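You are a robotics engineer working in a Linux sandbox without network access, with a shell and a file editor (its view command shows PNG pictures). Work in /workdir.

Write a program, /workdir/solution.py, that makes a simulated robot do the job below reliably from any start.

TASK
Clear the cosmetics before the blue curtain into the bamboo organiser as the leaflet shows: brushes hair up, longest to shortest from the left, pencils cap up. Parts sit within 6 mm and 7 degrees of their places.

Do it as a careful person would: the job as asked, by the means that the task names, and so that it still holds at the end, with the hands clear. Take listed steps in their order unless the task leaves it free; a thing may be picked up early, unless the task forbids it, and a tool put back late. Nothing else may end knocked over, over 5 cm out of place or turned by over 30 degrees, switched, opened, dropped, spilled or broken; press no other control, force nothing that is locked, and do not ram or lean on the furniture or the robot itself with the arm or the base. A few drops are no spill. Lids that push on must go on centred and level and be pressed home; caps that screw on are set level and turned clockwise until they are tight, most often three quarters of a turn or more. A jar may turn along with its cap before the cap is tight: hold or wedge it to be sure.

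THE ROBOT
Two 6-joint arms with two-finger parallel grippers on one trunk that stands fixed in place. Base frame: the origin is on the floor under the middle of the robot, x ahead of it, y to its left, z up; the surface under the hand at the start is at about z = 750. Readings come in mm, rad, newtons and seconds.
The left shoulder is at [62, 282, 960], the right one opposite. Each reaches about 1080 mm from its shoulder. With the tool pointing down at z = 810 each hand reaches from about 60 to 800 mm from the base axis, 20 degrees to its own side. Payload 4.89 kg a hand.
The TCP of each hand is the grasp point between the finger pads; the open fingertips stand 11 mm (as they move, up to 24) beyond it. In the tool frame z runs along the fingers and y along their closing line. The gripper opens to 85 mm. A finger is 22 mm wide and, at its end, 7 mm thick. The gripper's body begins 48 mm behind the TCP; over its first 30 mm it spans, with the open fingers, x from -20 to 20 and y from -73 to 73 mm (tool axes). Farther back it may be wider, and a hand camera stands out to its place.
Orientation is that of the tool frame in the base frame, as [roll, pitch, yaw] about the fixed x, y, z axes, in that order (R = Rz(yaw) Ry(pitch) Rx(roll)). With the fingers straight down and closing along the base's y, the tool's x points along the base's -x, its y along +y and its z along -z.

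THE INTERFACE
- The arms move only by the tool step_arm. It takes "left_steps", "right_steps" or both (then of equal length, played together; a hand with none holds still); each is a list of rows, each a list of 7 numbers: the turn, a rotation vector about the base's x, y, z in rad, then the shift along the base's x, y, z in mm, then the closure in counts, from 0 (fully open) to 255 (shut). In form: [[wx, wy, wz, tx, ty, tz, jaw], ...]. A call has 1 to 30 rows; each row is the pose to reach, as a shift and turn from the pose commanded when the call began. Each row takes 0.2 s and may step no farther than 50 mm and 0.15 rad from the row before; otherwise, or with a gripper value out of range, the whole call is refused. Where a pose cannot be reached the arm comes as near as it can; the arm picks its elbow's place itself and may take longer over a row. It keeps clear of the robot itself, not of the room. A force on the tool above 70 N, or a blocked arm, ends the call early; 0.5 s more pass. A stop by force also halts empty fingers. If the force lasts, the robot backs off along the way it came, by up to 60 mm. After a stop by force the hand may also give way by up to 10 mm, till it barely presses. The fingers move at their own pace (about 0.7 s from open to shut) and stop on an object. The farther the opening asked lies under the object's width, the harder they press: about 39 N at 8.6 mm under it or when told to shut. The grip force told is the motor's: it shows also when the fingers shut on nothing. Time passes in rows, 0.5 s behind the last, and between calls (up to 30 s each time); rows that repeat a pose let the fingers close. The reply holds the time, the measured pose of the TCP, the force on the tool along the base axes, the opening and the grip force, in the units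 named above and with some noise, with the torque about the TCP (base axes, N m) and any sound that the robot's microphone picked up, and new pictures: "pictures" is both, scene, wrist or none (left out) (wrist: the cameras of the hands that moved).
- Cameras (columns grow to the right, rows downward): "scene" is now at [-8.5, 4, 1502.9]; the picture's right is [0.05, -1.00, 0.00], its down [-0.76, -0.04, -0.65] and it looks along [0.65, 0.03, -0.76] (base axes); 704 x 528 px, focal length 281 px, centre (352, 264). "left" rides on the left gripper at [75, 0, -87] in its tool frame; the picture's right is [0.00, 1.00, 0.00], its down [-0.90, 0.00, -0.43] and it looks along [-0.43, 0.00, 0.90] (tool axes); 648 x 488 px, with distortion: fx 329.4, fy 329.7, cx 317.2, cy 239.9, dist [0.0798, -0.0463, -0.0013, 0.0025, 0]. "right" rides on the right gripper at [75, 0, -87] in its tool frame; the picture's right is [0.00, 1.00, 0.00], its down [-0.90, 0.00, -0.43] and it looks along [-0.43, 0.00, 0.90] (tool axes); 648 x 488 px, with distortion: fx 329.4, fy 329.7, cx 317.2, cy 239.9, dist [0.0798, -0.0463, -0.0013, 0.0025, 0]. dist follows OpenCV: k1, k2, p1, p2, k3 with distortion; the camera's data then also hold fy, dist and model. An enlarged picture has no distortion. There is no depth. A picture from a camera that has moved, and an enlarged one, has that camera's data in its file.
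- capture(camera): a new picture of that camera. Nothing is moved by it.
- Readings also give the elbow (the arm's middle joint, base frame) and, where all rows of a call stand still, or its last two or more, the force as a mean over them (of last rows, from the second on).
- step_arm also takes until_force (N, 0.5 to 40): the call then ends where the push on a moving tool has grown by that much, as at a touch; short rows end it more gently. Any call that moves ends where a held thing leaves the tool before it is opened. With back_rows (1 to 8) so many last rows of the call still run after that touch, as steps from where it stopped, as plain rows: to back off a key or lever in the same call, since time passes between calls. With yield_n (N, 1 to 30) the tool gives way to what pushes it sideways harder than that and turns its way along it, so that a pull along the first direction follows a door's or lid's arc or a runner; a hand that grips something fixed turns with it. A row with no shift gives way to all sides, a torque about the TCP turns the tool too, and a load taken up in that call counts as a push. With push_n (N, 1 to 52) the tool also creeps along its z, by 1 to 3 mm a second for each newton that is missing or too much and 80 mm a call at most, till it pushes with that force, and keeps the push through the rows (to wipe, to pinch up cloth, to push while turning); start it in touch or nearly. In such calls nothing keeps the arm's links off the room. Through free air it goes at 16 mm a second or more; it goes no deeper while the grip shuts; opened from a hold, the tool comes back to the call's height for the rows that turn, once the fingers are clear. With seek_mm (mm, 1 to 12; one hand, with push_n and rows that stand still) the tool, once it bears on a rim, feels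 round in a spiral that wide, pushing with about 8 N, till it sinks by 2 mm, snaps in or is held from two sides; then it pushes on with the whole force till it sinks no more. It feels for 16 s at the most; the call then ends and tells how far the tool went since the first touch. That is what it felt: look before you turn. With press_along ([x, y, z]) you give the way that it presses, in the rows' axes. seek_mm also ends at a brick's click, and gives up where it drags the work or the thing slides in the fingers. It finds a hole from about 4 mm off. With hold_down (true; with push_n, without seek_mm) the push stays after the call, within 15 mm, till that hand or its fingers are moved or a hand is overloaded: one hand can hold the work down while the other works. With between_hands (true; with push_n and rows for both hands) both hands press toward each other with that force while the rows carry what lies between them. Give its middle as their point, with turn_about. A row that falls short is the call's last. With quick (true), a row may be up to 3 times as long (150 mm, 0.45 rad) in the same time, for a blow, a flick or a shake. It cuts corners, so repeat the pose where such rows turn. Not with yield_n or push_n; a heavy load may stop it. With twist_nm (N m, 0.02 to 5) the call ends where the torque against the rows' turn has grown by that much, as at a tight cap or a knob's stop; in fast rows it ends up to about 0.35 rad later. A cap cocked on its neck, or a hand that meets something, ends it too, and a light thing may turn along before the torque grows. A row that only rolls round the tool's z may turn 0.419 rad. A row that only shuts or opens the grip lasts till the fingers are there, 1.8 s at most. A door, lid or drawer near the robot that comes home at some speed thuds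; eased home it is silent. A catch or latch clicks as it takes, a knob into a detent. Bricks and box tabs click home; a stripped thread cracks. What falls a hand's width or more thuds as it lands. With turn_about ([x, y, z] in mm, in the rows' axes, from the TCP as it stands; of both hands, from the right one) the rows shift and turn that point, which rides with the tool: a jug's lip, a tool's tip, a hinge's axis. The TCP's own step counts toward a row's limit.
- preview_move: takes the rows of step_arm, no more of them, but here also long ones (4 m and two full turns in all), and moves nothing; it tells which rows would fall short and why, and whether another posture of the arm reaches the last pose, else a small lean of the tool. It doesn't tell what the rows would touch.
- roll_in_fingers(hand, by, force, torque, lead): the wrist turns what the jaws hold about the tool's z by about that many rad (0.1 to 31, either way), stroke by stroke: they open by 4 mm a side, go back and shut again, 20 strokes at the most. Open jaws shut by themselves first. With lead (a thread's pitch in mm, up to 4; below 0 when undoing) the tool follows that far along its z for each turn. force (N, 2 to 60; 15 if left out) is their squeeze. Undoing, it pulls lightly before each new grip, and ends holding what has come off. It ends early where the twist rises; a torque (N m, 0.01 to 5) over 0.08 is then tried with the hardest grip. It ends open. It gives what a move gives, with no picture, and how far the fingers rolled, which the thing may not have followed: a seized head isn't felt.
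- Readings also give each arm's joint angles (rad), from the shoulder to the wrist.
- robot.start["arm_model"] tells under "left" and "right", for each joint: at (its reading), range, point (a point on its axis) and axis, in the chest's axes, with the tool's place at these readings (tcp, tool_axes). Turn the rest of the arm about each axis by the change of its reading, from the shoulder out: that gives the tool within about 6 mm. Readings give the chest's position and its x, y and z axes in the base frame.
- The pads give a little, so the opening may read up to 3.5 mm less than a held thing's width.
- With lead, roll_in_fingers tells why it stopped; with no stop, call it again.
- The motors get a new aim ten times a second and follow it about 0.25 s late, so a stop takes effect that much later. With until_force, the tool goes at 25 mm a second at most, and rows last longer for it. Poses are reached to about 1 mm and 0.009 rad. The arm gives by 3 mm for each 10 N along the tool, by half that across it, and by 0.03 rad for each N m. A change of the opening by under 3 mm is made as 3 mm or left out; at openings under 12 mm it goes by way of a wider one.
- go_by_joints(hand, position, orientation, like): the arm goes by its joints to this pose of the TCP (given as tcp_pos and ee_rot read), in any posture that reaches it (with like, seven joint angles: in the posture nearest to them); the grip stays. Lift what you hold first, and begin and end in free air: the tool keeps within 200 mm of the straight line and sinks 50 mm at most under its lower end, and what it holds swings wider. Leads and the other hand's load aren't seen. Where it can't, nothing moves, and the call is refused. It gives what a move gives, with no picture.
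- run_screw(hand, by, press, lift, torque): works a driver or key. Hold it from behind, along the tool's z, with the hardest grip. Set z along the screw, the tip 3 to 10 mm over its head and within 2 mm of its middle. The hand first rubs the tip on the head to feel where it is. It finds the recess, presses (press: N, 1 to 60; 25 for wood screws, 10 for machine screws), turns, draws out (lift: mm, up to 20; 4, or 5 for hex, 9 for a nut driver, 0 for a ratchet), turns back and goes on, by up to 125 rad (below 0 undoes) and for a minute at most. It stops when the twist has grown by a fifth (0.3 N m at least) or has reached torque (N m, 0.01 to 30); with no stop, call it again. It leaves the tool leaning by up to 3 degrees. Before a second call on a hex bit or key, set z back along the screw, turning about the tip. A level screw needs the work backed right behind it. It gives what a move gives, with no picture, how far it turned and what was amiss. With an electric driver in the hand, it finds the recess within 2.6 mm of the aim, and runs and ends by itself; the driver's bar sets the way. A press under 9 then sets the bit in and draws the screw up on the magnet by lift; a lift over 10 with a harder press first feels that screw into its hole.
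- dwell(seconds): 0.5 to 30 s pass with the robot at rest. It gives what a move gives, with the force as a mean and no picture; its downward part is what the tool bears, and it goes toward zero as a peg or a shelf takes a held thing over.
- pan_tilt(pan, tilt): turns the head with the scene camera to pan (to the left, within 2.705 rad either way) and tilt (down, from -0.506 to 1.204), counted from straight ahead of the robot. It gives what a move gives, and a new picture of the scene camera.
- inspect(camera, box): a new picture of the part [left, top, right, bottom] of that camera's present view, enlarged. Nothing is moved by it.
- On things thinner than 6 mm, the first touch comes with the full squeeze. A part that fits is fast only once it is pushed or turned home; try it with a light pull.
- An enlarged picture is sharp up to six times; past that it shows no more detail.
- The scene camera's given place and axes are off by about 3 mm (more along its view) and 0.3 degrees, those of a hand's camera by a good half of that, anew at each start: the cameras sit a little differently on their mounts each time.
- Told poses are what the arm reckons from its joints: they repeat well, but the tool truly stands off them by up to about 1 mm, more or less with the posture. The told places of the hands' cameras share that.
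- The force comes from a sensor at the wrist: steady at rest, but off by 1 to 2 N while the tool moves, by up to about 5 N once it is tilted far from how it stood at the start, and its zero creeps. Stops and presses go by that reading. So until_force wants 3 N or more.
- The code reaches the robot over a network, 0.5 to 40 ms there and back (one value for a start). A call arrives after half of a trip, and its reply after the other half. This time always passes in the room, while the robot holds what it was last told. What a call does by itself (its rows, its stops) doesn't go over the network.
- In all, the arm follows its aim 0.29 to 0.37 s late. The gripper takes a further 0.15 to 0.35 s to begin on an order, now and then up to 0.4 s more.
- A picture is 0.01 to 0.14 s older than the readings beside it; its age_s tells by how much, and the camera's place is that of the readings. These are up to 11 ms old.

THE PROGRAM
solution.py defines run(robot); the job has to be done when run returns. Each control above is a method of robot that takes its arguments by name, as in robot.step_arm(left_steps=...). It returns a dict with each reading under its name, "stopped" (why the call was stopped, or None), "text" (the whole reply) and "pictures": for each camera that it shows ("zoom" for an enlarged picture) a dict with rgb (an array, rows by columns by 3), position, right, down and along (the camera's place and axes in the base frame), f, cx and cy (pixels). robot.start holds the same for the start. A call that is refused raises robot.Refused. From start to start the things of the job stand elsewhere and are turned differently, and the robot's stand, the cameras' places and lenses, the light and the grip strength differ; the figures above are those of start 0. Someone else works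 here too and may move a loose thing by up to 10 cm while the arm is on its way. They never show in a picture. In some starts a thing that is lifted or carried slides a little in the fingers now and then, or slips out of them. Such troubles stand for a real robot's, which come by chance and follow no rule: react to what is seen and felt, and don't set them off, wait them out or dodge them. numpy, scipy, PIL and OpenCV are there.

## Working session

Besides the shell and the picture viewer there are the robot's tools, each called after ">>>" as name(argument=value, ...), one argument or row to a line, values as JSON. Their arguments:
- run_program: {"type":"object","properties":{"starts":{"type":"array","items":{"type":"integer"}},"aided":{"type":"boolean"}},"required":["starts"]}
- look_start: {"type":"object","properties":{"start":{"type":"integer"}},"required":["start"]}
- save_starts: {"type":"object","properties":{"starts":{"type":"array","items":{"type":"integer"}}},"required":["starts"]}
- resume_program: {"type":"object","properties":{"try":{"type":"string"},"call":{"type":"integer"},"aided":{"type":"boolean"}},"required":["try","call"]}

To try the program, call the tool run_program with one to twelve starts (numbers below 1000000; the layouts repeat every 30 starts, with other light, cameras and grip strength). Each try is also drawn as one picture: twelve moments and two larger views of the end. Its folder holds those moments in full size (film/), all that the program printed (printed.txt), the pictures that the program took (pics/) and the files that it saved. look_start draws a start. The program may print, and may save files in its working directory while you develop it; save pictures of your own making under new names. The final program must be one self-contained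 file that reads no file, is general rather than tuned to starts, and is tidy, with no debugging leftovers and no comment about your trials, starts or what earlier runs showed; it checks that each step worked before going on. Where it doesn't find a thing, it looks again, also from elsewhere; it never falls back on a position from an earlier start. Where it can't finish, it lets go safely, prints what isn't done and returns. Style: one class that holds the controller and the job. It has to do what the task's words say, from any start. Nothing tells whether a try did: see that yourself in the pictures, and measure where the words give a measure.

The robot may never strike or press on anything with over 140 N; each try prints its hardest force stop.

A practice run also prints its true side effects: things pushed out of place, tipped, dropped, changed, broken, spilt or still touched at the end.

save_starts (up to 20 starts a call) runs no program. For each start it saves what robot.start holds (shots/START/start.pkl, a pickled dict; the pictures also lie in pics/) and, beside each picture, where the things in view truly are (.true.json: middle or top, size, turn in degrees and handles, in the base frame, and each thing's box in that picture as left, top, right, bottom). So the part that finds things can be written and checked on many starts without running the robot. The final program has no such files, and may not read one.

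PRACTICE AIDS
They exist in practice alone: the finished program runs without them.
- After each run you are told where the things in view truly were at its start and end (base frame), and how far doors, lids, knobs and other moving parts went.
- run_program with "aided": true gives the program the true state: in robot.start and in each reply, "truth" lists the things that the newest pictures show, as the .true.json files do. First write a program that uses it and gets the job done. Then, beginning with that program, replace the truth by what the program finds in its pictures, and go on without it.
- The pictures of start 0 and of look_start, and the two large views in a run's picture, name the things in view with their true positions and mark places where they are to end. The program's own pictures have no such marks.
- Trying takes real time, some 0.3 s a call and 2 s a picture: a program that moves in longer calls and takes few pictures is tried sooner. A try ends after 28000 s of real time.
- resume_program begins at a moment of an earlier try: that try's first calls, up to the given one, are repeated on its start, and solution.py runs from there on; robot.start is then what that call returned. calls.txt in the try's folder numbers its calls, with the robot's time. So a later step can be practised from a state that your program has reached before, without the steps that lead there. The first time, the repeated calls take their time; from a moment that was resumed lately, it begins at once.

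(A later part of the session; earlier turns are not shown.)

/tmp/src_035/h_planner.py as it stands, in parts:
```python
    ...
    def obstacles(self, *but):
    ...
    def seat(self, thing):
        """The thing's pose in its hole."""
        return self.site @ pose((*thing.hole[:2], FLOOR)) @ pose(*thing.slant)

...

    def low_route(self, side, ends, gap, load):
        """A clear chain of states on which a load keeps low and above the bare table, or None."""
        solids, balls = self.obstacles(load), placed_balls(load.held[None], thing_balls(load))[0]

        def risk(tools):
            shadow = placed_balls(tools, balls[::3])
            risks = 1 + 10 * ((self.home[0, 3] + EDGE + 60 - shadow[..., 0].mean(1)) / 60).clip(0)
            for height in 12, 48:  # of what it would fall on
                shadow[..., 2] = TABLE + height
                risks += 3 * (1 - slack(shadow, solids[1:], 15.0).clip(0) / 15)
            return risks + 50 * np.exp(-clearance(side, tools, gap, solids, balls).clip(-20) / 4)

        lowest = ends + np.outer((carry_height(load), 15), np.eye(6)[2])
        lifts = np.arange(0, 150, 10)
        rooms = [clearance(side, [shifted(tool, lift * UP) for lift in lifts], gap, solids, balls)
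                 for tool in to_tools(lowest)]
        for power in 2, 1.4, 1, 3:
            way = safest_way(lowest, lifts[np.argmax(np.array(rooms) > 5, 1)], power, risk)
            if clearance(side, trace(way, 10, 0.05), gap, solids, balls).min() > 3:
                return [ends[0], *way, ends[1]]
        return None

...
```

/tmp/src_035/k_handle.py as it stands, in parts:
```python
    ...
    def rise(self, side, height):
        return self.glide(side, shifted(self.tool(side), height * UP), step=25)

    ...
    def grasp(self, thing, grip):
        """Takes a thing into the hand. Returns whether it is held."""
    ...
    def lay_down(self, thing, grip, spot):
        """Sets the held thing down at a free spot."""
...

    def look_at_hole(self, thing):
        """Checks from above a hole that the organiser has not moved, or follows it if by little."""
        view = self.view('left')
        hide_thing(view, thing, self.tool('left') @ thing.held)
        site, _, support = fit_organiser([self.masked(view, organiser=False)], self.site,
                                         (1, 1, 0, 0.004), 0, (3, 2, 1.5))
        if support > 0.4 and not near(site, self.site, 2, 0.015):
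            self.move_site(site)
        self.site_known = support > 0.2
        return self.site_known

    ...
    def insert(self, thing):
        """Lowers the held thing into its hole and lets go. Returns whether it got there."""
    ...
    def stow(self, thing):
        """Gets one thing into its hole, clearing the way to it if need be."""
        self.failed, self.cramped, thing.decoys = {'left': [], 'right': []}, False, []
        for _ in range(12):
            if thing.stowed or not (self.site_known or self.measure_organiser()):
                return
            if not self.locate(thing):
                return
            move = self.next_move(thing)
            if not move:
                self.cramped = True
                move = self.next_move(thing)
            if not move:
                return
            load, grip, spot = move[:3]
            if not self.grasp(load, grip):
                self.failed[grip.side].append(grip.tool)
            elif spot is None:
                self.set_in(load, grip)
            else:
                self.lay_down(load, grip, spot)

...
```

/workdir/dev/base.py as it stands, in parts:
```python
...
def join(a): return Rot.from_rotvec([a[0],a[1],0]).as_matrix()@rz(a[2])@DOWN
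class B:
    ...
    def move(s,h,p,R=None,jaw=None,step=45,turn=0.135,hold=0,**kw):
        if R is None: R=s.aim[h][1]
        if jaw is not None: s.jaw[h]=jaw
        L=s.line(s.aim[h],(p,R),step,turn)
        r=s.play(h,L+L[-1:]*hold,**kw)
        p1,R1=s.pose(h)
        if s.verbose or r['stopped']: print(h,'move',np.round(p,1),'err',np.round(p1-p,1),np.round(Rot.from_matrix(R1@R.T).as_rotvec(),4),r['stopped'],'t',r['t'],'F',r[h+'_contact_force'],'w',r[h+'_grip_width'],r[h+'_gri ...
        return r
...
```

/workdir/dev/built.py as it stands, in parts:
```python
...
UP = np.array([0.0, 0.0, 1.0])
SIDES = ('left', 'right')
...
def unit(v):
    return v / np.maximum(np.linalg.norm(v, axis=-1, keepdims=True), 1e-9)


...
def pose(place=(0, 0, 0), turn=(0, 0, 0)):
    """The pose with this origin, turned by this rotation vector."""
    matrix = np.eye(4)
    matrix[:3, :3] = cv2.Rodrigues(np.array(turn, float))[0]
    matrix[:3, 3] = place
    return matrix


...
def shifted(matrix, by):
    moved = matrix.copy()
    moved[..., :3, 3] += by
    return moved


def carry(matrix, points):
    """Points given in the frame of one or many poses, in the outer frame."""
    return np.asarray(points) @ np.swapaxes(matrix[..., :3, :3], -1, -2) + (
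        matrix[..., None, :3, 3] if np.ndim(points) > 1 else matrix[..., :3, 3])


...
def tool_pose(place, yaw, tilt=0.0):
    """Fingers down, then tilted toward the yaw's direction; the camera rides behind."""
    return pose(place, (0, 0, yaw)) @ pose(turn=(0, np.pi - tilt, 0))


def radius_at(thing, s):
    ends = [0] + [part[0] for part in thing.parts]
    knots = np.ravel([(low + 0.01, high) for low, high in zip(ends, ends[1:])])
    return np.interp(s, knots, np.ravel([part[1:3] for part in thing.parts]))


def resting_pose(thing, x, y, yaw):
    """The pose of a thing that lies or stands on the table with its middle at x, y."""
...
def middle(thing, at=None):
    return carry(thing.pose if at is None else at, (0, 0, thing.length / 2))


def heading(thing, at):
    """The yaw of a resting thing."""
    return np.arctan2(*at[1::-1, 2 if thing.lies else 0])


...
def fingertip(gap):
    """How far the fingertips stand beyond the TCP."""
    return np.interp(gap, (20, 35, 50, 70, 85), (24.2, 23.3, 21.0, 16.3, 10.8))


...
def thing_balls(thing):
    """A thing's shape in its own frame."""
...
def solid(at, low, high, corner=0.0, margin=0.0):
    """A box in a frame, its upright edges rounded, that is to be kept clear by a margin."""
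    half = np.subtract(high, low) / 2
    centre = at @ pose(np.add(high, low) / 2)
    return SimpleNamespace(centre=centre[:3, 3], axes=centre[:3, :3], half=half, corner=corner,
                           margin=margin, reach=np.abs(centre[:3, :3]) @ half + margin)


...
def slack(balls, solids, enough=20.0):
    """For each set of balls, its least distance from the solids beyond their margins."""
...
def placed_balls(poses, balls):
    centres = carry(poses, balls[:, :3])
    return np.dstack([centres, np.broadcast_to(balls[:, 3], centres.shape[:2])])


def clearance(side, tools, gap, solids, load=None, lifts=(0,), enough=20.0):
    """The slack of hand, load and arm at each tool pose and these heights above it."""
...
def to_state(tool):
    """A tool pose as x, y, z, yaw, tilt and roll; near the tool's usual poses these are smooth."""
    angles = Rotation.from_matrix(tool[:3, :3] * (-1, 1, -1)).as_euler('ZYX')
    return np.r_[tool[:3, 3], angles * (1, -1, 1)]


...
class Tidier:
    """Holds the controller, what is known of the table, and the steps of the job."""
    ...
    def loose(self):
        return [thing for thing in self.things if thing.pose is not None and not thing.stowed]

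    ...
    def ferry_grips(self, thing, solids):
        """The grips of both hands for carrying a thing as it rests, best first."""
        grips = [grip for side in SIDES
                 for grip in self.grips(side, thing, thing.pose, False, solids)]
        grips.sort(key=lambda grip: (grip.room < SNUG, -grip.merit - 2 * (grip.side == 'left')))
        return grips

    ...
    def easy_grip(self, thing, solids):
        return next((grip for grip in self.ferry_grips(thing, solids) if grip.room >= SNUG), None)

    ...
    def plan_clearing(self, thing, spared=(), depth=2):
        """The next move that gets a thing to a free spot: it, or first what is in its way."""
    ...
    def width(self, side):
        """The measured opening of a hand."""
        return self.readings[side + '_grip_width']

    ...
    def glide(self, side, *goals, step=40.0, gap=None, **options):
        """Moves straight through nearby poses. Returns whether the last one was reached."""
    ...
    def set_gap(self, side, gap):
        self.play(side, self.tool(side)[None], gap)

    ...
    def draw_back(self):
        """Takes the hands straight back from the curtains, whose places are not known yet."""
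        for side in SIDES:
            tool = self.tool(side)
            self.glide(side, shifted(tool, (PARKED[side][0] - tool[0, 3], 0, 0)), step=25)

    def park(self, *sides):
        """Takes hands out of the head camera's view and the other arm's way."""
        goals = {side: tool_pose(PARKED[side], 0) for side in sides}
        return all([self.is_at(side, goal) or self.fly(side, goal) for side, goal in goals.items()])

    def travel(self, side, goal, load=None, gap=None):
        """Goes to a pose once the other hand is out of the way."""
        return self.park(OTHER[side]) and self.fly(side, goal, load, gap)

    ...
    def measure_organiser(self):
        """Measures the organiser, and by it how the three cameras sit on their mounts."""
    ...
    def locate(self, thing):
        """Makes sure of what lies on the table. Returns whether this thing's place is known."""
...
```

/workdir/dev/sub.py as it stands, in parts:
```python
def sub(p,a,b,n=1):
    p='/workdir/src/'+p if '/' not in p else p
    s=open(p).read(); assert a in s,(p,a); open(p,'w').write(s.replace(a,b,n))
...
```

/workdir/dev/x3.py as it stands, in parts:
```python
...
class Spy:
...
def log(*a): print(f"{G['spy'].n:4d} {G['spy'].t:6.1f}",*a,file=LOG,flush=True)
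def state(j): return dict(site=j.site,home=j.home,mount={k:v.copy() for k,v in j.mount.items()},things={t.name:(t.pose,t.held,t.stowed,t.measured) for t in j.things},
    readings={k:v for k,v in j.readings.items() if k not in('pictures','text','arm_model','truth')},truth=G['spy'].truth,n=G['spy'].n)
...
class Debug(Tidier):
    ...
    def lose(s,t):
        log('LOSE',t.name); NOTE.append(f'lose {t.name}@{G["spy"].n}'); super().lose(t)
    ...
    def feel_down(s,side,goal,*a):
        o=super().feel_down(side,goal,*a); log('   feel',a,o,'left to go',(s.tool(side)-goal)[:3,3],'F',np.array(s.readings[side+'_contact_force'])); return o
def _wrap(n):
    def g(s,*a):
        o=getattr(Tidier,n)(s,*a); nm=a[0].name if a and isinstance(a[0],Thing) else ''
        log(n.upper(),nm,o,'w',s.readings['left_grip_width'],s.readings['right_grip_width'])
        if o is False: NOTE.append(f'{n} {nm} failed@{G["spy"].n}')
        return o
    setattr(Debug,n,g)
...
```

```bash
cd /workdir; cat dev/sub.py; python3 - <<'E'
import sys; sys.path.insert(0,'dev')
from sub import sub
sub('src/h_planner.py','''    def low_route(self, side, ends, gap, load):''','''    def plan_drag(self, thing):
        """The hand, tool pose and stroke by which shut fingertips get a lying thing off a wall."""
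        solids, shape = self.obstacles(thing)[1:], thing_balls(thing)
        across = unit(np.cross(thing.pose[:3, 2], UP))
        rooms = slack(placed_balls(np.array([shifted(thing.pose, way * across) for way in (15, -15)]),
                                   shape), solids)
        away = across if rooms[0] > rooms[1] else -across
        # A round thing rolls half as far as the fingertips go, so they start well beyond it.
        for beyond, tilt, share, side in itertools.product(
                (18, 14, 11, 8, 6, 4, 2), (0, 0.15, 0.3), (0.5, 0.35, 0.65, 0.2, 0.8), SIDES):
            s, stroke = share * thing.length, 2 * beyond * away
            top = carry(thing.pose, (0, 0, s)) + radius_at(thing, s) * UP
            tool = (tool_pose(top, np.arctan2(*-away[1::-1]), tilt)
                    @ pose((11 - beyond, 0, -fingertip(0))))
            if clearance(side, [tool, shifted(tool, stroke)], 0, solids, lifts=(0, 25, 60)).min() > 0:
                return side, tool, stroke
        return None

    def low_route(self, side, ends, gap, load):''')
sub('src/k_handle.py','''    def look_at_hole(self, thing):''','''    def drag(self, thing):
        """Draws a lying thing out to where it can be gripped. Returns whether it got to try."""
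        plan = thing.lies and self.plan_drag(thing)
        if not plan:
            return False
        side, tool, stroke = plan
        if not self.travel(side, shifted(tool, 60 * UP), gap=13):
            return False
        self.set_gap(side, 0)
        if not self.feel_down(side, shifted(tool, 4 * UP), 4.5, 4.0):
            self.feel_down(side, shifted(tool, -3 * UP), 0.8)
            self.glide(side, shifted(self.tool(side), stroke), step=2, push_n=3)
            thing.pose = shifted(thing.pose, stroke if thing.square else stroke / 2)
        self.rise(side, 60)
        self.set_gap(side, 13)
        thing.measured = False
        return True

    def look_at_hole(self, thing):''')
sub('src/k_handle.py','''            if not move:
                return
            load, grip, spot = move[:3]
''','''            if not move:
                if self.drag(thing):
                    continue
                return
            load, grip, spot = move[:3]
''')
E
cat > dev/x9.py <<'E'

_wrap('drag')
_pd=Tidier.plan_drag
def _plan_drag(s,t):
    t0=time.process_time(); o=_pd(s,t); log('DRAGPLAN',t.name,'at',carry(np.linalg.inv(s.site),middle(t)),'heading %.0f'%np.degrees(heading(t,t.pose)),o and (o[0],to_state(o[1])*[1,1,1,57,57,57],o[2]),'%.1fs'%(time.process_time()-t0)); return o
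Debug.plan_drag=_plan_drag
def run(robot):
    G['spy']=Spy(robot); j=Debug(G['spy'])
    try:
        for side in SIDES: j.gap[side]=min(j.width(side),85)
        j.rise('left',30)
        j.measure_organiser()
        for t in j.things[:6]: t.stowed=True; t.pose=j.seat(t)
        j.stow(j.things[6]); j.park('right','left')
    except Exception: traceback.print_exc(); log(traceback.format_exc())
    REC.append(dict(kind='end',**state(j))); pickle.dump(REC,open('rec.pkl','wb')); print(f"t {G['spy'].t:.0f} calls {G['spy'].n}",'; '.join(NOTE[:25]))
E
dev/build.sh dev/x3.py dev/x9.py; sed -n 312,330p runs/035_start251/calls.txt | cut -c1-150
```

```text
def sub(p,a,b,n=1):
    p='/workdir/src/'+p if '/' not in p else p
    s=open(p).read(); assert a in s,(p,a); open(p,'w').write(s.replace(a,b,n))
def between(p,a,b,new):
    p='/workdir/src/'+p if '/' not in p else p
    s=open(p).read(); i=s.index(a); k=s.index(b,i+1) if b else len(s); open(p,'w').write(s[:i]+new+s[k:])
312 554.7 s step_arm
313 556.3 s step_arm
314 559.0 s step_arm
315 560.0 s step_arm
316 564.3 s step_arm
317 564.4 s capture
318 564.4 s inspect
319 564.5 s inspect
320 564.5 s inspect
321 564.6 s inspect
322 569.2 s step_arm
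323 569.2 s capture
324 569.3 s inspect
325 589.3 s step_arm
326 591.0 s step_arm
327 591.1 s capture
328 591.1 s inspect
329 592.8 s step_arm
330 593.8 s step_arm
```

>>> resume_program(
  try="035_start251",
  call=324,
  aided=true,
)

```text
start 251: the program ran to its end; ended at 782 s after 125 calls; force stops 0; side effects: none; picture: runs/037_start251/film.png
truly, at the start (base frame, mm): bamboo organiser middle [612.0, 315.0, 783.0], turned -90.0 degrees; face cream jar middle [768.0, -124.0, 770.0], turned -79.0 degrees; cleansing balm jar middle [759.0, -197.0, 767.0], turned -99.0 degrees; face powder jar middle [560.0, -452.0, 769.0], turned 148.0 degrees; foundation bottle middle [742.0, -68.0, 777.0], turned -84.0 degrees; toner bottle middle [690.0, -459.0, 827.0], turned 169.0 degrees; lotion pump bottle middle [781.0, -389.0, 822.0], turned -90.0 degrees; lip balm middle [615.0, -14.0, 757.0], turned 179.0 degrees; eyeliner pen middle [571.0, -157.0, 754.0], turned -59.0 degrees; eyebrow pencil middle [682.0, 112.0, 755.0], turned 58.0 degrees; lip liner middle [594.0, -55.0, 754.0], turned 180.0 degrees; powder brush middle [656.0, -154.0, 757.0], turned 119.0 degrees; eyeliner brush middle [654.0, 33.0, 753.0], turned -37.0 degrees; eyebrow brush middle [699.0, -31.0, 756.0], turned -85.0 degrees; blush brush middle [711.0, -309.0, 757.0], turned 158.0 degrees; lip brush middle [594.0, -325.0, 753.0], turned 130.0 degrees
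truly, at the end (base frame, mm): bamboo organiser middle [612.0, 315.0, 783.0], turned -90.0 degrees; face cream jar middle [768.0, -124.0, 770.0], turned -79.0 degrees; cleansing balm jar middle [759.0, -197.0, 767.0], turned -99.0 degrees; face powder jar middle [560.0, -452.0, 769.0], turned 148.0 degrees; foundation bottle middle [742.0, -68.0, 777.0], turned -84.0 degrees; toner bottle middle [690.0, -459.0, 827.0], turned 169.0 degrees; lotion pump bottle middle [781.0, -389.0, 822.0], turned -90.0 degrees; lip balm middle [638.0, 310.0, 792.0], turned -90.0 degrees; eyeliner pen middle [571.0, -157.0, 754.0], turned -59.0 degrees; eyebrow pencil middle [682.0, 112.0, 755.0], turned 58.0 degrees; lip liner middle [594.0, -55.0, 754.0], turned 180.0 degrees; powder brush middle [694.0, 320.0, 847.0], turned 180.0 degrees; eyeliner brush middle [692.0, 289.0, 842.0], turned -170.0 degrees; eyebrow brush middle [689.0, 257.0, 841.0], turned 180.0 degrees; blush brush middle [690.0, 226.0, 837.0], turned -150.0 degrees; lip brush middle [687.0, 192.0, 831.0], turned -151.0 degrees
t 782 calls 125 noplan lip balm; noplan lip balm; lose lip balm@80
```

```bash
cd /workdir; grep -n -i -E "DRAG|PLAN|feel|LOSE|lip balm|stop|GRASP|INSERT" runs/037_start251/log.txt | cut -c1-220 | head -70
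```

```text
6:  30  606.7 search 1 found ['lip balm', 'eyeliner pen', 'eyebrow pencil', 'lip liner', 'toner bottle', 'lotion pump bottle', 'face cream jar', 'cleansing balm jar', 'face powder jar', 'foundation bottle'] missing []
7:  32  616.0    fit_resting lip balm (8, True) d [-0.  -0.9  1.1] score 0.80 share 1.00 true-est [-3.   0.3  0. ] tilt 90 yaw 95.0
8:  33  616.0    fit_resting lip balm (1.5, False) d [-0.  -0.2  0.1] score 0.62 share 1.00 true-est [-2.9  0.1  0. ] tilt 90 yaw 95.0
9:  33  616.0    fit_resting lip balm (7, False) d [-0.   0.   0.4] score 0.62 share 1.00 true-est [-2.7  0.3  0. ] tilt 90 yaw 95.0
10:  33  616.0    cap_evidence lip balm -4.263
43:  59  651.6 PLAN lip balm -> None 6.7s
44:  59  651.6 PLAN lip balm -> None 6.7s
45:  59  651.6 DRAGPLAN lip balm at [ -45.8 -186.1  757.2] heading 5 ('left', array([543.7, 126.1, 789.1,  94.8,  17.1,   0. ]), array([  3.3, -35.8,   0. ])) 0.0s
46:  63  679.0    feel (4.5, 4.0) False left to go [-0.   0.3  0.5] F [-0.8 -0.5  0.6]
47:  64  681.3    stop stopped in row 9 (left hand): the force on the tool changed by as much [] [543.5 126.3 788.7] [-0.2 -0.4  0.9] 0.0
48:  64  681.3    feel (0.8,) True left to go [-0.2  0.2  2.6] F [-0.2 -0.4  0.9]
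50:  67  688.7 DRAG lip balm True w 12.8 85.3
51:  69  693.9    fit_resting lip balm (8, True) d [-0.   4.5 -0.7] score 0.54 share 1.00 true-est [-3.9 14.7  0. ] tilt 90 yaw -85.0
52:  70  693.9    fit_resting lip balm (1.5, False) d [-0.   0.8  1.1] score 0.47 share 1.00 true-est [-5.  13.9  0. ] tilt 90 yaw -85.0
53:  70  693.9    fit_resting lip balm (7, False) d [-0.   0.8  1.1] score 0.47 share 1.00 true-est [-5.  13.9  0. ] tilt 90 yaw -85.0
54:  70  693.9    cap_evidence lip balm 0.062
55:  72  696.2    fit_resting lip balm (8, True) d [-0.  -2.2  0.2] score 0.50 share 1.00 true-est [-5.4 16.1  0. ] tilt 90 yaw -85.0
56:  73  696.2    fit_resting lip balm (1.5, False) d [-0.   0.5  3.4] score 0.45 share 1.00 true-est [-8.8 15.3  0. ] tilt 90 yaw -85.0
57:  73  696.2    fit_resting lip balm (7, False) d [-0.   0.5  3.4] score 0.45 share 1.00 true-est [-8.8 15.3  0. ] tilt 90 yaw -85.0
58:  73  696.2    cap_evidence lip balm -0.084
59:  76  704.2    fit_resting lip balm (8, True) d [-0.   1.2 -4.2] score 0.57 share 1.00 true-est [-4.5 14.5  0. ] tilt 90 yaw -85.0
60:  77  704.2    fit_resting lip balm (1.5, False) d [-0.  -0.3 -1.4] score 0.44 share 1.00 true-est [-3.1 14.9  0. ] tilt 90 yaw -85.0
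61:  77  704.2    fit_resting lip balm (7, False) d [-0.  -0.3 -1.6] score 0.44 share 1.00 true-est [-2.9 14.9  0. ] tilt 90 yaw -85.0
62:  77  704.2    cap_evidence lip balm 0.012
63:  79  706.5    fit_resting lip balm (8, True) d [-0.  -0.3  1.3] score 0.54 share 1.00 true-est [-4.3 15.1  0. ] tilt 90 yaw -85.0
64:  80  706.5    fit_resting lip balm (1.5, False) d [-0.   1.   0.6] score 0.43 share 1.00 true-est [-4.9 14.   0. ] tilt 90 yaw -85.0
65:  80  706.5    fit_resting lip balm (7, False) d [-0.   1.   0.6] score 0.43 share 1.00 true-est [-4.9 14.   0. ] tilt 90 yaw -85.0
66:  80  706.5    cap_evidence lip balm -0.033
67:  80  706.5 LOSE lip balm
68:  86  710.8 search 1 found ['lip balm'] missing []
69:  88  715.8    fit_resting lip balm (8, True) d [-0.  -0.4  0.9] score 0.85 share 1.00 true-est [-2.9 -0.7  0. ] tilt 90 yaw -85.0
70:  89  715.8    fit_resting lip balm (1.5, False) d [ 0.  -0.2 -0.1] score 0.71 share 1.00 true-est [-3.  -0.9  0. ] tilt 90 yaw -85.0
71:  89  715.8    fit_resting lip balm (7, False) d [ 0.  -0.2 -0.2] score 0.71 share 1.00 true-est [-3.  -0.9  0. ] tilt 90 yaw -85.0
72:  89  715.8    cap_evidence lip balm -4.497
74:  89  715.8 PLAN lip balm -> ('lip balm', 'left', 'room 6.1 gap 24', array([546.5, 111. , 774.9,   5. ,  -0. ,  -0. ]), array([582.5,  -5.2, 757. ])) 0.3s
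75:  91  719.4    fit_resting lip balm (8, False) d [ 0.  -0.5  1.2] score 0.81 share 1.00 true-est [-4.3 -0.5  0. ] tilt 90 yaw -85.0
76:  92  719.4    fit_resting lip balm (1.5, False) d [-0.  -0.6 -0.4] score 0.65 share 1.00 true-est [-3.9  0.1  0. ] tilt 90 yaw -85.0
77:  92  719.4    fit_resting lip balm (7, False) d [-0.  -0.6 -0.4] score 0.65 share 1.00 true-est [-3.9  0.1  0. ] tilt 90 yaw -85.0
78:  95  726.1    feel (4.5, 4.0) False left to go [-0.3  0.  -0.3] F [-1.4  0.3 -0.3]
79:  96  728.4    stop stopped in row 9 (left hand): the force on the tool changed by as much [] [547.2 110.1 774.1] [-0.8 -0.3  0.3] 23.2
80:  96  728.4    feel (0.8,) True left to go [-0.2  0.1  3.2] F [-0.8 -0.3  0.3]
81:  98  730.7 GRASP lip balm True w 13.9 85.3
82: 100  734.2    feel (5.0, 6.0) False left to go [ 0.3 -0.1  0.3] F [-0.7  0.  -0.4]
83: 101  736.3    feel (2.5, 4.0) False left to go [-0.1 -0.2  0.3] F [-1.3  0.5 -0.3]
84: 102  738.9    stop stopped in row 10 (left hand): the force on the tool changed by as muc [] [561.5  -5.7 775.2] [-0.9  0.   1.1] 13.9
85: 102  738.9    feel (0.8,) True left to go [ 0.3 -0.4  5.3] F [-0.9  0.   1.1]
86: 105  742.5 LAY_DOWN lip balm None w 24.4 85.3
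87: 105  742.5 PLAN lip balm -> ('lip balm', 'left', 'room 8.0 gap 24', array([615.1,  -5.2, 777.2,   0. , -28.5,   0. ]), None) 0.1s
88: 107  746.4    fit_resting lip balm (8, False) d [0.  0.  1.1] score 0.88 share 1.00 true-est [-3.6  0.2  0. ] tilt 90 yaw -90.0
89: 108  746.4    fit_resting lip balm (1.5, False) d [-0.  -0.1 -0.1] score 0.84 share 1.00 true-est [-3.5  0.2  0. ] tilt 90 yaw -90.0
90: 108  746.4    fit_resting lip balm (7, False) d [-0.  -0.1 -0.1] score 0.84 share 1.00 true-est [-3.5  0.2  0. ] tilt 90 yaw -90.0
91: 111  752.9    feel (4.5, 4.0) False left to go [-0.1 -0.2 -0.5] F [-0.6 -1.5  1.8]
92: 112  755.4    stop stopped in row 9 (left hand): the force on the tool changed by as much [] [616.4  -5.2 776.5] [-0.9 -1.3  1.6] 23.2
93: 112  755.4    feel (0.8,) True left to go [ 0.4 -0.1  3.3] F [-0.9 -1.3  1.6]
94: 114  757.7 GRASP lip balm True w 13.6 85.3
95: 116  764.5    feel (5.0, 6.0) False left to go [ 0.4  0.4 -0.1] F [-0.6  1.  -1.2]
97: 119  769.5    feel (1.2, 4.0) False left to go [0.2 0.1 0.2] F [-0.5  1.4 -1.3]
98: 120  771.6    feel (4.0, 7.0) False left to go [-0.   0.  -0.1] F [-0.6  1.3 -0.9]
99: 121  774.1    stop stopped in row 10 (left hand): the force on the tool changed by as muc [] [618.  309.9 828.5] [-1.   1.6 -0.1] 13.6
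100: 121  774.1    feel (0.8, 3.0) True left to go [-0.2  0.1  9.7] F [-1.   1.6 -0.1]
101: 122  776.0    RELEASE lip balm foot [0.1 0.1 1.8] lean [-0.2 -0. ]
102: 122  776.0 INSERT lip balm True w 20.9 85.3
103: 124  777.5    fit_leaning lip balm  d [ 0.   0.1 -0. ] score 0.69 share 1.00 true-est [-0.3  0.2 -2.3] tilt 0 yaw -90.0
104: 124  777.5 WITHDRAW lip balm None w 20.9 85.3
```

```bash
cd /workdir; python3 - <<'E'
import sys; sys.path.insert(0,'dev')
from sub import sub
sub('src/k_handle.py','''            thing.pose = shifted(thing.pose, stroke if thing.square else stroke / 2)
        self.rise(side, 60)
        self.set_gap(side, 13)
        thing.measured = False
''','''        self.rise(side, 60)
        self.set_gap(side, 13)
        self.lose(thing)
''')
E
cat > dev/x9.py <<'E'

_wrap('drag')
_pd=Tidier.plan_drag
def _plan_drag(s,t):
    t0=time.process_time(); o=_pd(s,t); log('DRAGPLAN',t.name,'at',carry(np.linalg.inv(s.site),middle(t)),'heading %.0f'%np.degrees(heading(t,t.pose)),o and (o[0],to_state(o[1])*[1,1,1,57,57,57],o[2]),'%.1fs'%(time.process_time()-t0)); return o
Debug.plan_drag=_plan_drag
def setup(j,t,x,D,yaw):
    log('SETUP',t.name,x,D,yaw)
    for _ in range(6):
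        j.locate(t); sol=j.obstacles(t)
        spot=resting_pose(t,*carry(j.site,(x,-170-52,0))[:2],yaw)
        if not j.easy_grip(t,sol):
            m=j.plan_clearing(t)
            if m and j.grasp(m[0],m[1]): j.lay_down(*m[:3])
            continue
        zone=[solid(j.site,(x-t.length/2-25,-275,750),(x+t.length/2+25,-170,900))]
        near_=[o for o in j.loose() if o is not t and slack(placed_balls(o.pose[None],thing_balls(o)),zone)[0]<0]
        if near_:
            m=j.plan_clearing(near_[0],zone)
            if m and j.grasp(m[0],m[1]): j.lay_down(*m[:3])
            continue
        for g in j.ferry_grips(t,sol):
            put=spot@np.linalg.inv(t.pose)@g.tool
            if clearance(g.side,put,g.gap,sol[1:],lifts=(0,25,60))[0]>1: break
        else: log('SETUP no grip'); return False
        if j.grasp(t,g): j.lay_down(t,g,spot); break
    else: return False
    r=radius_at(t,t.length/2)
    at=lambda d,h: tool_pose(carry(j.site,(x,-170-d-r-11,750+h)),1.57,0.2)@pose((0,0,-fingertip(0)))
    for side in SIDES:
        if clearance(side,[at(62,3.5),at(D,3.5)],0,j.obstacles(t)[1:],lifts=(0,30,60)).min()>-1: break
    else: log('SETUP no push'); return False
    j.travel(side,at(62,60),gap=13); j.set_gap(side,0)
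    j.feel_down(side,at(62,3.2),4.5,4.0); j.feel_down(side,at(D,3.2),1.2,3.0); j.glide(side,at(D+8,3.2),step=4); j.rise(side,60); j.set_gap(side,13)
    j.lose(t); log('SETUP done'); return True
def run(robot):
    G['spy']=Spy(robot); j=Debug(G['spy'])
    try:
        if robot.start['t']>1:
            for side in SIDES: j.gap[side]=min(j.width(side),85)
            j.rise('left',30)
            j.measure_organiser()
            for t in j.things[:6]: t.stowed=True; t.pose=j.seat(t)
            j.stow(j.things[6]); todo=PENCILS
        else:
            j.draw_back(); j.measure_organiser(); todo=BRUSHES
        for name,*a in todo:
            t=next(t for t in j.things if t.name==name)
            j.failed={'left':[],'right':[]}; j.cramped=False
            if setup(j,t,*a): j.stow(t); log('RESULT',name,t.stowed); NOTE.append(f'RESULT {name} {t.stowed}')
        j.park('right','left')
    except Exception: traceback.print_exc(); log(traceback.format_exc())
    REC.append(dict(kind='end',**state(j))); pickle.dump(REC,open('rec.pkl','wb')); print(f"t {G['spy'].t:.0f} calls {G['spy'].n}",'; '.join(n for n in NOTE if 'lose' not in n and 'noplan' not in n))
PENCILS=[('eyeliner pen',-30,9,0),('eyebrow pencil',45,15,np.pi),('lip liner',10,6,0)]
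BRUSHES=[('powder brush',10,14,0),('eyeliner brush',0,10,np.pi),('eyebrow brush',20,8,0),('blush brush',0,12,np.pi),('lip brush',20,12,0),('eyeshadow brush',40,10,0)]
E
dev/build.sh dev/x3.py dev/x9.py
```

```text
(no output)
```

>>> resume_program(
  try="035_start251",
  call=324,
  aided=true,
)

```text
start 251: the program ran to its end; ended at 1559 s after 486 calls; force stops 0; side effects: none; picture: runs/038_start251/film.png
truly, at the start (base frame, mm): bamboo organiser middle [612.0, 315.0, 783.0], turned -90.0 degrees; face cream jar middle [768.0, -124.0, 770.0], turned -79.0 degrees; cleansing balm jar middle [759.0, -197.0, 767.0], turned -99.0 degrees; face powder jar middle [560.0, -452.0, 769.0], turned 148.0 degrees; foundation bottle middle [742.0, -68.0, 777.0], turned -84.0 degrees; toner bottle middle [690.0, -459.0, 827.0], turned 169.0 degrees; lotion pump bottle middle [781.0, -389.0, 822.0], turned -90.0 degrees; lip balm middle [615.0, -14.0, 757.0], turned 179.0 degrees; eyeliner pen middle [571.0, -157.0, 754.0], turned -59.0 degrees; eyebrow pencil middle [682.0, 112.0, 755.0], turned 58.0 degrees; lip liner middle [594.0, -55.0, 754.0], turned 180.0 degrees; powder brush middle [656.0, -154.0, 757.0], turned 119.0 degrees; eyeliner brush middle [654.0, 33.0, 753.0], turned -37.0 degrees; eyebrow brush middle [699.0, -31.0, 756.0], turned -85.0 degrees; blush brush middle [711.0, -309.0, 757.0], turned 158.0 degrees; lip brush middle [594.0, -325.0, 753.0], turned 130.0 degrees
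truly, at the end (base frame, mm): bamboo organiser middle [612.0, 315.0, 783.0], turned -90.0 degrees; face cream jar middle [768.0, -124.0, 770.0], turned -79.0 degrees; cleansing balm jar middle [759.0, -197.0, 767.0], turned -99.0 degrees; face powder jar middle [560.0, -452.0, 769.0], turned 148.0 degrees; foundation bottle middle [742.0, -68.0, 777.0], turned -84.0 degrees; toner bottle middle [690.0, -459.0, 827.0], turned 169.0 degrees; lotion pump bottle middle [781.0, -389.0, 822.0], turned -90.0 degrees; lip liner middle [638.0, 176.0, 798.0], turned 90.0 degrees; powder brush middle [694.0, 320.0, 847.0], turned 180.0 degrees; eyeliner brush middle [687.0, 284.0, 842.0], turned -170.0 degrees; eyebrow brush middle [689.0, 257.0, 841.0], turned 180.0 degrees; blush brush middle [690.0, 226.0, 837.0], turned -150.0 degrees; lip brush middle [687.0, 192.0, 831.0], turned -151.0 degrees; eyeshadow brush middle [687.0, 165.0, 820.0], turned -171.0 degrees; toner cap middle [690.0, -459.0, 903.0], turned 169.0 degrees; face powder jar lid middle [560.0, -452.0, 791.0], turned 148.0 degrees
truly, parts that move: lotion pump slides from 0 (shut) to 9 (open) mm: -0 at the start, -0 to -0 on the way, -0 at the end
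t 1559 calls 486 insert lip balm failed@104; RESULT eyeliner pen True; RESULT eyebrow pencil True; RESULT lip liner True
```

```bash
cd /workdir; grep -E "DRAG|PLAN|SETUP|LOSE|RESULT|GRASP|INSERT|search|HELD|PUT_ASIDE|stop" runs/038_start251/log.txt | grep -v "changed by as mu" | cut -c1-200 | head -120
```

```text
  30  606.7 search 1 found ['lip balm', 'eyeliner pen', 'eyebrow pencil', 'lip liner', 'toner bottle', 'lotion pump bottle', 'face cream jar', 'cleansing balm jar', 'face powder jar', 'foundation bott
  61  653.4 PLAN lip balm -> None 6.9s
  61  653.4 PLAN lip balm -> None 7.2s
  61  653.4 DRAGPLAN lip balm at [ -46.  -186.1  757.3] heading 5 ('left', array([543.6, 126.1, 789.1,  94.9,  17.1,   0. ]), array([  3.4, -35.8,   0. ])) 0.0s
  69  691.4 LOSE lip balm
  69  691.4 DRAG lip balm True w 12.8 85.3
  75  696.1 search 1 found ['lip balm'] missing []
  78  701.1 PLAN lip balm -> ('lip balm', 'left', 'room 5.9 gap 24', array([557.5, 111.2, 774.9,   5. ,   0. ,  -0. ]), array([582.6,  -5. , 757. ])) 0.3s
  87  715.9 GRASP lip balm True w 13.9 85.3
  94  727.7 PLAN lip balm -> ('lip balm', 'left', 'room 8.0 gap 24', array([615.2,  -5. , 777.2,   0. , -28.5,   0. ]), None) 0.1s
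 103  743.3 GRASP lip balm True w 13.9 85.3
 104  745.3    stop stopped in row 7 (left hand): the held thing left the tool; the comman [] [585.5  94.5 811.2] [-0.5 -0.8 -0.4] 0.0
 104  745.3 INSERT lip balm False w 0.0 85.3
 105  746.2 LOSE lip balm
 105  746.2 PUT_ASIDE lip balm None w 0.0 85.3
 111  750.8 search 1 found ['lip balm'] missing []
 114  756.2 PLAN lip balm -> ('lip balm', 'left', 'room 8.0 gap 24', array([598.5,  32.3, 777.2,   0.2, -28.5,   0. ]), None) 0.1s
 123  771.0 GRASP lip balm True w 13.9 85.3
 131  789.2 INSERT lip balm True w 19.7 85.3
 133  790.7 SETUP eyeliner pen -30 9 0
 144  813.9 GRASP eyebrow pencil True w 19.7 9.6
 162  849.1 GRASP eyeliner pen True w 8.4 19.1
 180  896.7 LOSE eyeliner pen
 180  896.7 SETUP done
 186  901.5 search 1 found ['eyeliner pen'] missing []
 189  906.6 PLAN eyeliner pen -> None 6.4s
 189  906.6 PLAN eyeliner pen -> None 6.3s
 189  906.6 DRAGPLAN eyeliner pen at [ -28.2 -179.4  754.5] heading 0 ('left', array([584.4, 125.5, 780.6,  89.8,  17.1,  -0. ]), array([  0.1, -16. ,   0. ])) 0.1s
 197  939.0 LOSE eyeliner pen
 197  939.0 DRAG eyeliner pen True w 12.8 19.1
 203  943.7 search 1 found ['eyeliner pen'] missing []
 209  950.9 PLAN eyeliner pen -> None 5.5s
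 209  950.9 PLAN eyeliner pen -> None 5.4s
 209  950.9 DRAGPLAN eyeliner pen at [ -28.6 -187.4  754.5] heading 0 ('left', array([584. , 130.5, 782.6,  89.9,  -0. ,   0. ]), array([  0.2, -28. ,   0. ])) 0.0s
 217  982.6 LOSE eyeliner pen
 217  982.6 DRAG eyeliner pen True w 12.8 19.1
 223  987.3 search 1 found ['eyeliner pen'] missing []
 226  992.3 PLAN eyeliner pen -> ('eyeliner pen', 'left', 'room 3.2 gap 15', array([617.1, 101.4, 777.2,   0.1, -20.5,   0. ]), None) 0.1s
 235 1006.7 GRASP eyeliner pen True w 8.4 19.1
 243 1024.7 INSERT eyeliner pen True w 14.5 19.1
 245 1026.2 RESULT eyeliner pen True
 245 1026.2 SETUP eyebrow pencil 45 15 3.141592653589793
 255 1046.8 GRASP eyebrow pencil True w 9.6 19.1
 272 1089.6 LOSE eyebrow pencil
 272 1089.6 SETUP done
 278 1094.4 search 1 found ['eyebrow pencil'] missing []
 281 1099.3 PLAN eyebrow pencil -> None 7.6s
 281 1099.3 PLAN eyebrow pencil -> None 7.4s
 281 1099.3 DRAGPLAN eyebrow pencil at [  44.8 -185.4  755. ] heading -180 ('left', array([632.7, 128.7, 783.8,  90. ,   8.5,   0. ]), array([  0.2, -28. ,  -0. ])) 0.1s
 289 1135.4 LOSE eyebrow pencil
 289 1135.4 DRAG eyebrow pencil True w 12.8 19.1
 295 1140.1 search 1 found ['eyebrow pencil'] missing []
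 298 1145.0 PLAN eyebrow pencil -> None 6.2s
 298 1145.0 PLAN eyebrow pencil -> None 6.4s
 298 1145.0 DRAGPLAN eyebrow pencil at [  45.6 -199.1  755. ] heading -180 ('left', array([658.1, 122.8, 783.6,  89.6,  -0. ,   0. ]), array([  0.1, -36. ,  -0. ])) 0.0s
 306 1179.2 LOSE eyebrow pencil
 306 1179.2 DRAG eyebrow pencil True w 12.8 19.1
 312 1184.0 search 1 found ['eyebrow pencil'] missing []
 315 1189.4 PLAN eyebrow pencil -> ('eyebrow pencil', 'left', 'room 8.0 gap 19', array([626.4,  79.3, 777.2, 178.5, -28.5,   0. ]), None) 0.0s
 325 1208.7 GRASP eyebrow pencil True w 9.6 19.1
 334 1230.8 INSERT eyebrow pencil True w 15.7 19.1
 336 1232.4 RESULT eyebrow pencil True
 336 1232.4 SETUP lip liner 10 6 0
 345 1249.1 GRASP lip liner True w 8.4 19.1
 362 1289.2 LOSE lip liner
 362 1289.2 SETUP done
 368 1293.9 search 1 found ['lip liner'] missing []
 370 1297.8 LOSE lip liner
 378 1315.1 search 3 found ['lip liner'] missing []
 382 1322.6 PLAN lip liner -> None 6.8s
 382 1322.6 PLAN lip liner -> None 6.3s
 382 1322.6 DRAGPLAN lip liner at [  12.1 -174.4  754.5] heading 0 ('left', array([624.7, 128. , 781. ,  89.7,   8.6,   0. ]), array([ 0., -4.,  0.])) 0.3s
 390 1354.6 LOSE lip liner
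 390 1354.6 DRAG lip liner True w 12.8 85.3
 396 1359.3 search 1 found [] missing ['lip liner']
 403 1375.5 search 3 found ['lip liner'] missing []
 407 1383.0 PLAN lip liner -> None 6.8s
 407 1383.0 PLAN lip liner -> None 7.5s
 407 1383.0 DRAGPLAN lip liner at [  12.  -180.1  754.5] heading 1 ('left', array([624.6, 128.2, 781.9,  90.1,   8.5,   0. ]), array([  0.1, -16. ,   0. ])) 0.2s
 415 1417.0 LOSE lip liner
 415 1417.0 DRAG lip liner True w 12.8 85.3
 421 1421.8 search 1 found [] missing ['lip liner']
 428 1437.7 search 3 found ['lip liner'] missing []
 432 1445.2 PLAN lip liner -> None 7.1s
 432 1445.2 PLAN lip liner -> None 8.1s
 432 1445.2 DRAGPLAN lip liner at [  12.2 -188.3  754.5] heading 0 ('left', array([611.4, 129.5, 782.6,  89.8,  -0. ,   0. ]), array([  0.1, -28. ,   0. ])) 0.1s
 440 1481.6 LOSE lip liner
 440 1481.6 DRAG lip liner True w 12.8 85.3
 446 1486.4 search 1 found ['lip liner'] missing []
 449 1491.5 PLAN lip liner -> ('lip liner', 'left', 'room 4.8 gap 18', array([625.7,  97.9, 774.9,   0.4,   0. ,   0. ]), array([582.6,  -5. , 754.2])) 0.3s
 458 1506.2 GRASP lip liner True w 8.4 85.3
 465 1517.9 PLAN lip liner -> ('lip liner', 'left', 'room 8.0 gap 18', array([618.7,  -5. , 777.2,   0. , -28.5,   0. ]), None) 0.0s
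 474 1533.5 GRASP lip liner True w 8.4 85.3
 483 1552.2 INSERT lip liner True w 14.5 85.3
 485 1553.7 RESULT lip liner True
```

>>> run_program(
  starts=[3,17],
  aided=true,
)

```text
start 3: the program ran to its end; ended at 1280 s after 659 calls; force stops 0; side effects: none; picture: runs/039_start3/film.png
truly, at the start (base frame, mm): bamboo organiser middle [651.0, 418.0, 783.0], turned -90.0 degrees; face cream jar middle [796.0, -20.0, 770.0], turned -70.0 degrees; cleansing balm jar middle [798.0, -94.0, 767.0], turned -90.0 degrees; face powder jar middle [626.0, -340.0, 769.0], turned -46.0 degrees; foundation bottle middle [792.0, 32.0, 777.0], turned -84.0 degrees; toner bottle middle [830.0, -376.0, 827.0], turned 156.0 degrees; lotion pump bottle middle [831.0, -289.0, 822.0], turned -90.0 degrees; lip balm middle [699.0, 85.0, 757.0], turned -174.0 degrees; eyeliner pen middle [606.0, -56.0, 754.0], turned -24.0 degrees; eyebrow pencil middle [732.0, 212.0, 755.0], turned 58.0 degrees; lip liner middle [650.0, 41.0, 754.0], turned -180.0 degrees; powder brush middle [698.0, -55.0, 757.0], turned 122.0 degrees; eyeliner brush middle [704.0, 133.0, 753.0], turned -37.0 degrees; eyebrow brush middle [749.0, 69.0, 756.0], turned -85.0 degrees; blush brush middle [742.0, -197.0, 757.0], turned 158.0 degrees; lip brush middle [676.0, -216.0, 753.0], turned 169.0 degrees
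truly, at the end (base frame, mm): bamboo organiser middle [651.0, 418.0, 783.0], turned -90.0 degrees; face cream jar middle [796.0, -20.0, 770.0], turned -70.0 degrees; cleansing balm jar middle [798.0, -94.0, 767.0], turned -90.0 degrees; face powder jar middle [626.0, -340.0, 769.0], turned -46.0 degrees; foundation bottle middle [792.0, 32.0, 777.0], turned -84.0 degrees; toner bottle middle [830.0, -376.0, 827.0], turned 156.0 degrees; lotion pump bottle middle [831.0, -289.0, 822.0], turned -90.0 degrees; lip balm middle [699.0, 85.0, 757.0], turned -174.0 degrees; eyeliner pen middle [606.0, -56.0, 754.0], turned -24.0 degrees; eyebrow pencil middle [603.0, -128.0, 755.0], turned 27.0 degrees; lip liner middle [650.0, 41.0, 754.0], turned -180.0 degrees; powder brush middle [732.0, 424.0, 847.0], turned -90.0 degrees; eyeliner brush middle [732.0, 392.0, 842.0], turned -90.0 degrees; eyebrow brush middle [729.0, 360.0, 841.0], turned -90.0 degrees; blush brush middle [729.0, 330.0, 837.0], turned -150.0 degrees; lip brush middle [728.0, 295.0, 831.0], turned 120.0 degrees
t 1280 calls 659 RESULT powder brush True; grasp eyeliner brush failed@217; RESULT eyeliner brush True; RESULT eyebrow brush True; RESULT blush brush True; RESULT lip brush True; RESULT eyeshadow brush True

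start 17: the program ran to its end; ended at 1437 s after 748 calls; force stops 0; side effects: none; picture: runs/039_start17/film.png
truly, at the start (base frame, mm): bamboo organiser middle [662.0, 465.0, 783.0], turned -90.0 degrees; face cream jar middle [796.0, 30.0, 770.0], turned -70.0 degrees; cleansing balm jar middle [798.0, -44.0, 767.0], turned -90.0 degrees; face powder jar middle [776.0, -116.0, 769.0], turned -100.0 degrees; foundation bottle middle [792.0, 82.0, 777.0], turned -84.0 degrees; toner bottle middle [699.0, -269.0, 827.0], turned 27.0 degrees; lotion pump bottle middle [821.0, -286.0, 822.0], turned -74.0 degrees; lip balm middle [699.0, 135.0, 757.0], turned -174.0 degrees; eyeliner pen middle [601.0, -20.0, 754.0], turned -38.0 degrees; eyebrow pencil middle [745.0, 264.0, 755.0], turned 63.0 degrees; lip liner middle [671.0, 90.0, 754.0], turned -173.0 degrees; powder brush middle [687.0, -20.0, 757.0], turned 113.0 degrees; eyeliner brush middle [704.0, 183.0, 753.0], turned -37.0 degrees; eyebrow brush middle [749.0, 119.0, 756.0], turned -85.0 degrees; blush brush middle [781.0, -179.0, 757.0], turned 160.0 degrees; lip brush middle [704.0, -174.0, 753.0], turned 161.0 degrees
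truly, at the end (base frame, mm): bamboo organiser middle [662.0, 465.0, 783.0], turned -90.0 degrees; face cream jar middle [796.0, 30.0, 770.0], turned -70.0 degrees; cleansing balm jar middle [798.0, -44.0, 767.0], turned -90.0 degrees; face powder jar middle [776.0, -116.0, 769.0], turned -100.0 degrees; foundation bottle middle [792.0, 82.0, 777.0], turned -84.0 degrees; toner bottle middle [699.0, -269.0, 827.0], turned 27.0 degrees; lotion pump bottle middle [821.0, -286.0, 822.0], turned -74.0 degrees; lip balm middle [699.0, 135.0, 757.0], turned -174.0 degrees; eyeliner pen middle [601.0, -20.0, 754.0], turned -38.0 degrees; eyebrow pencil middle [635.0, -105.0, 755.0], turned 87.0 degrees; lip liner middle [671.0, 90.0, 754.0], turned -173.0 degrees; powder brush middle [743.0, 470.0, 847.0], turned -90.0 degrees; eyeliner brush middle [743.0, 438.0, 842.0], turned -80.0 degrees; eyebrow brush middle [739.0, 407.0, 841.0], turned -90.0 degrees; blush brush middle [742.0, 375.0, 837.0], turned 175.0 degrees; lip brush middle [737.0, 348.0, 831.0], turned 139.0 degrees
t 1437 calls 748 RESULT powder brush True; RESULT eyeliner brush True; RESULT eyebrow brush True; RESULT blush brush True; RESULT lip brush True; RESULT eyeshadow brush True
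```

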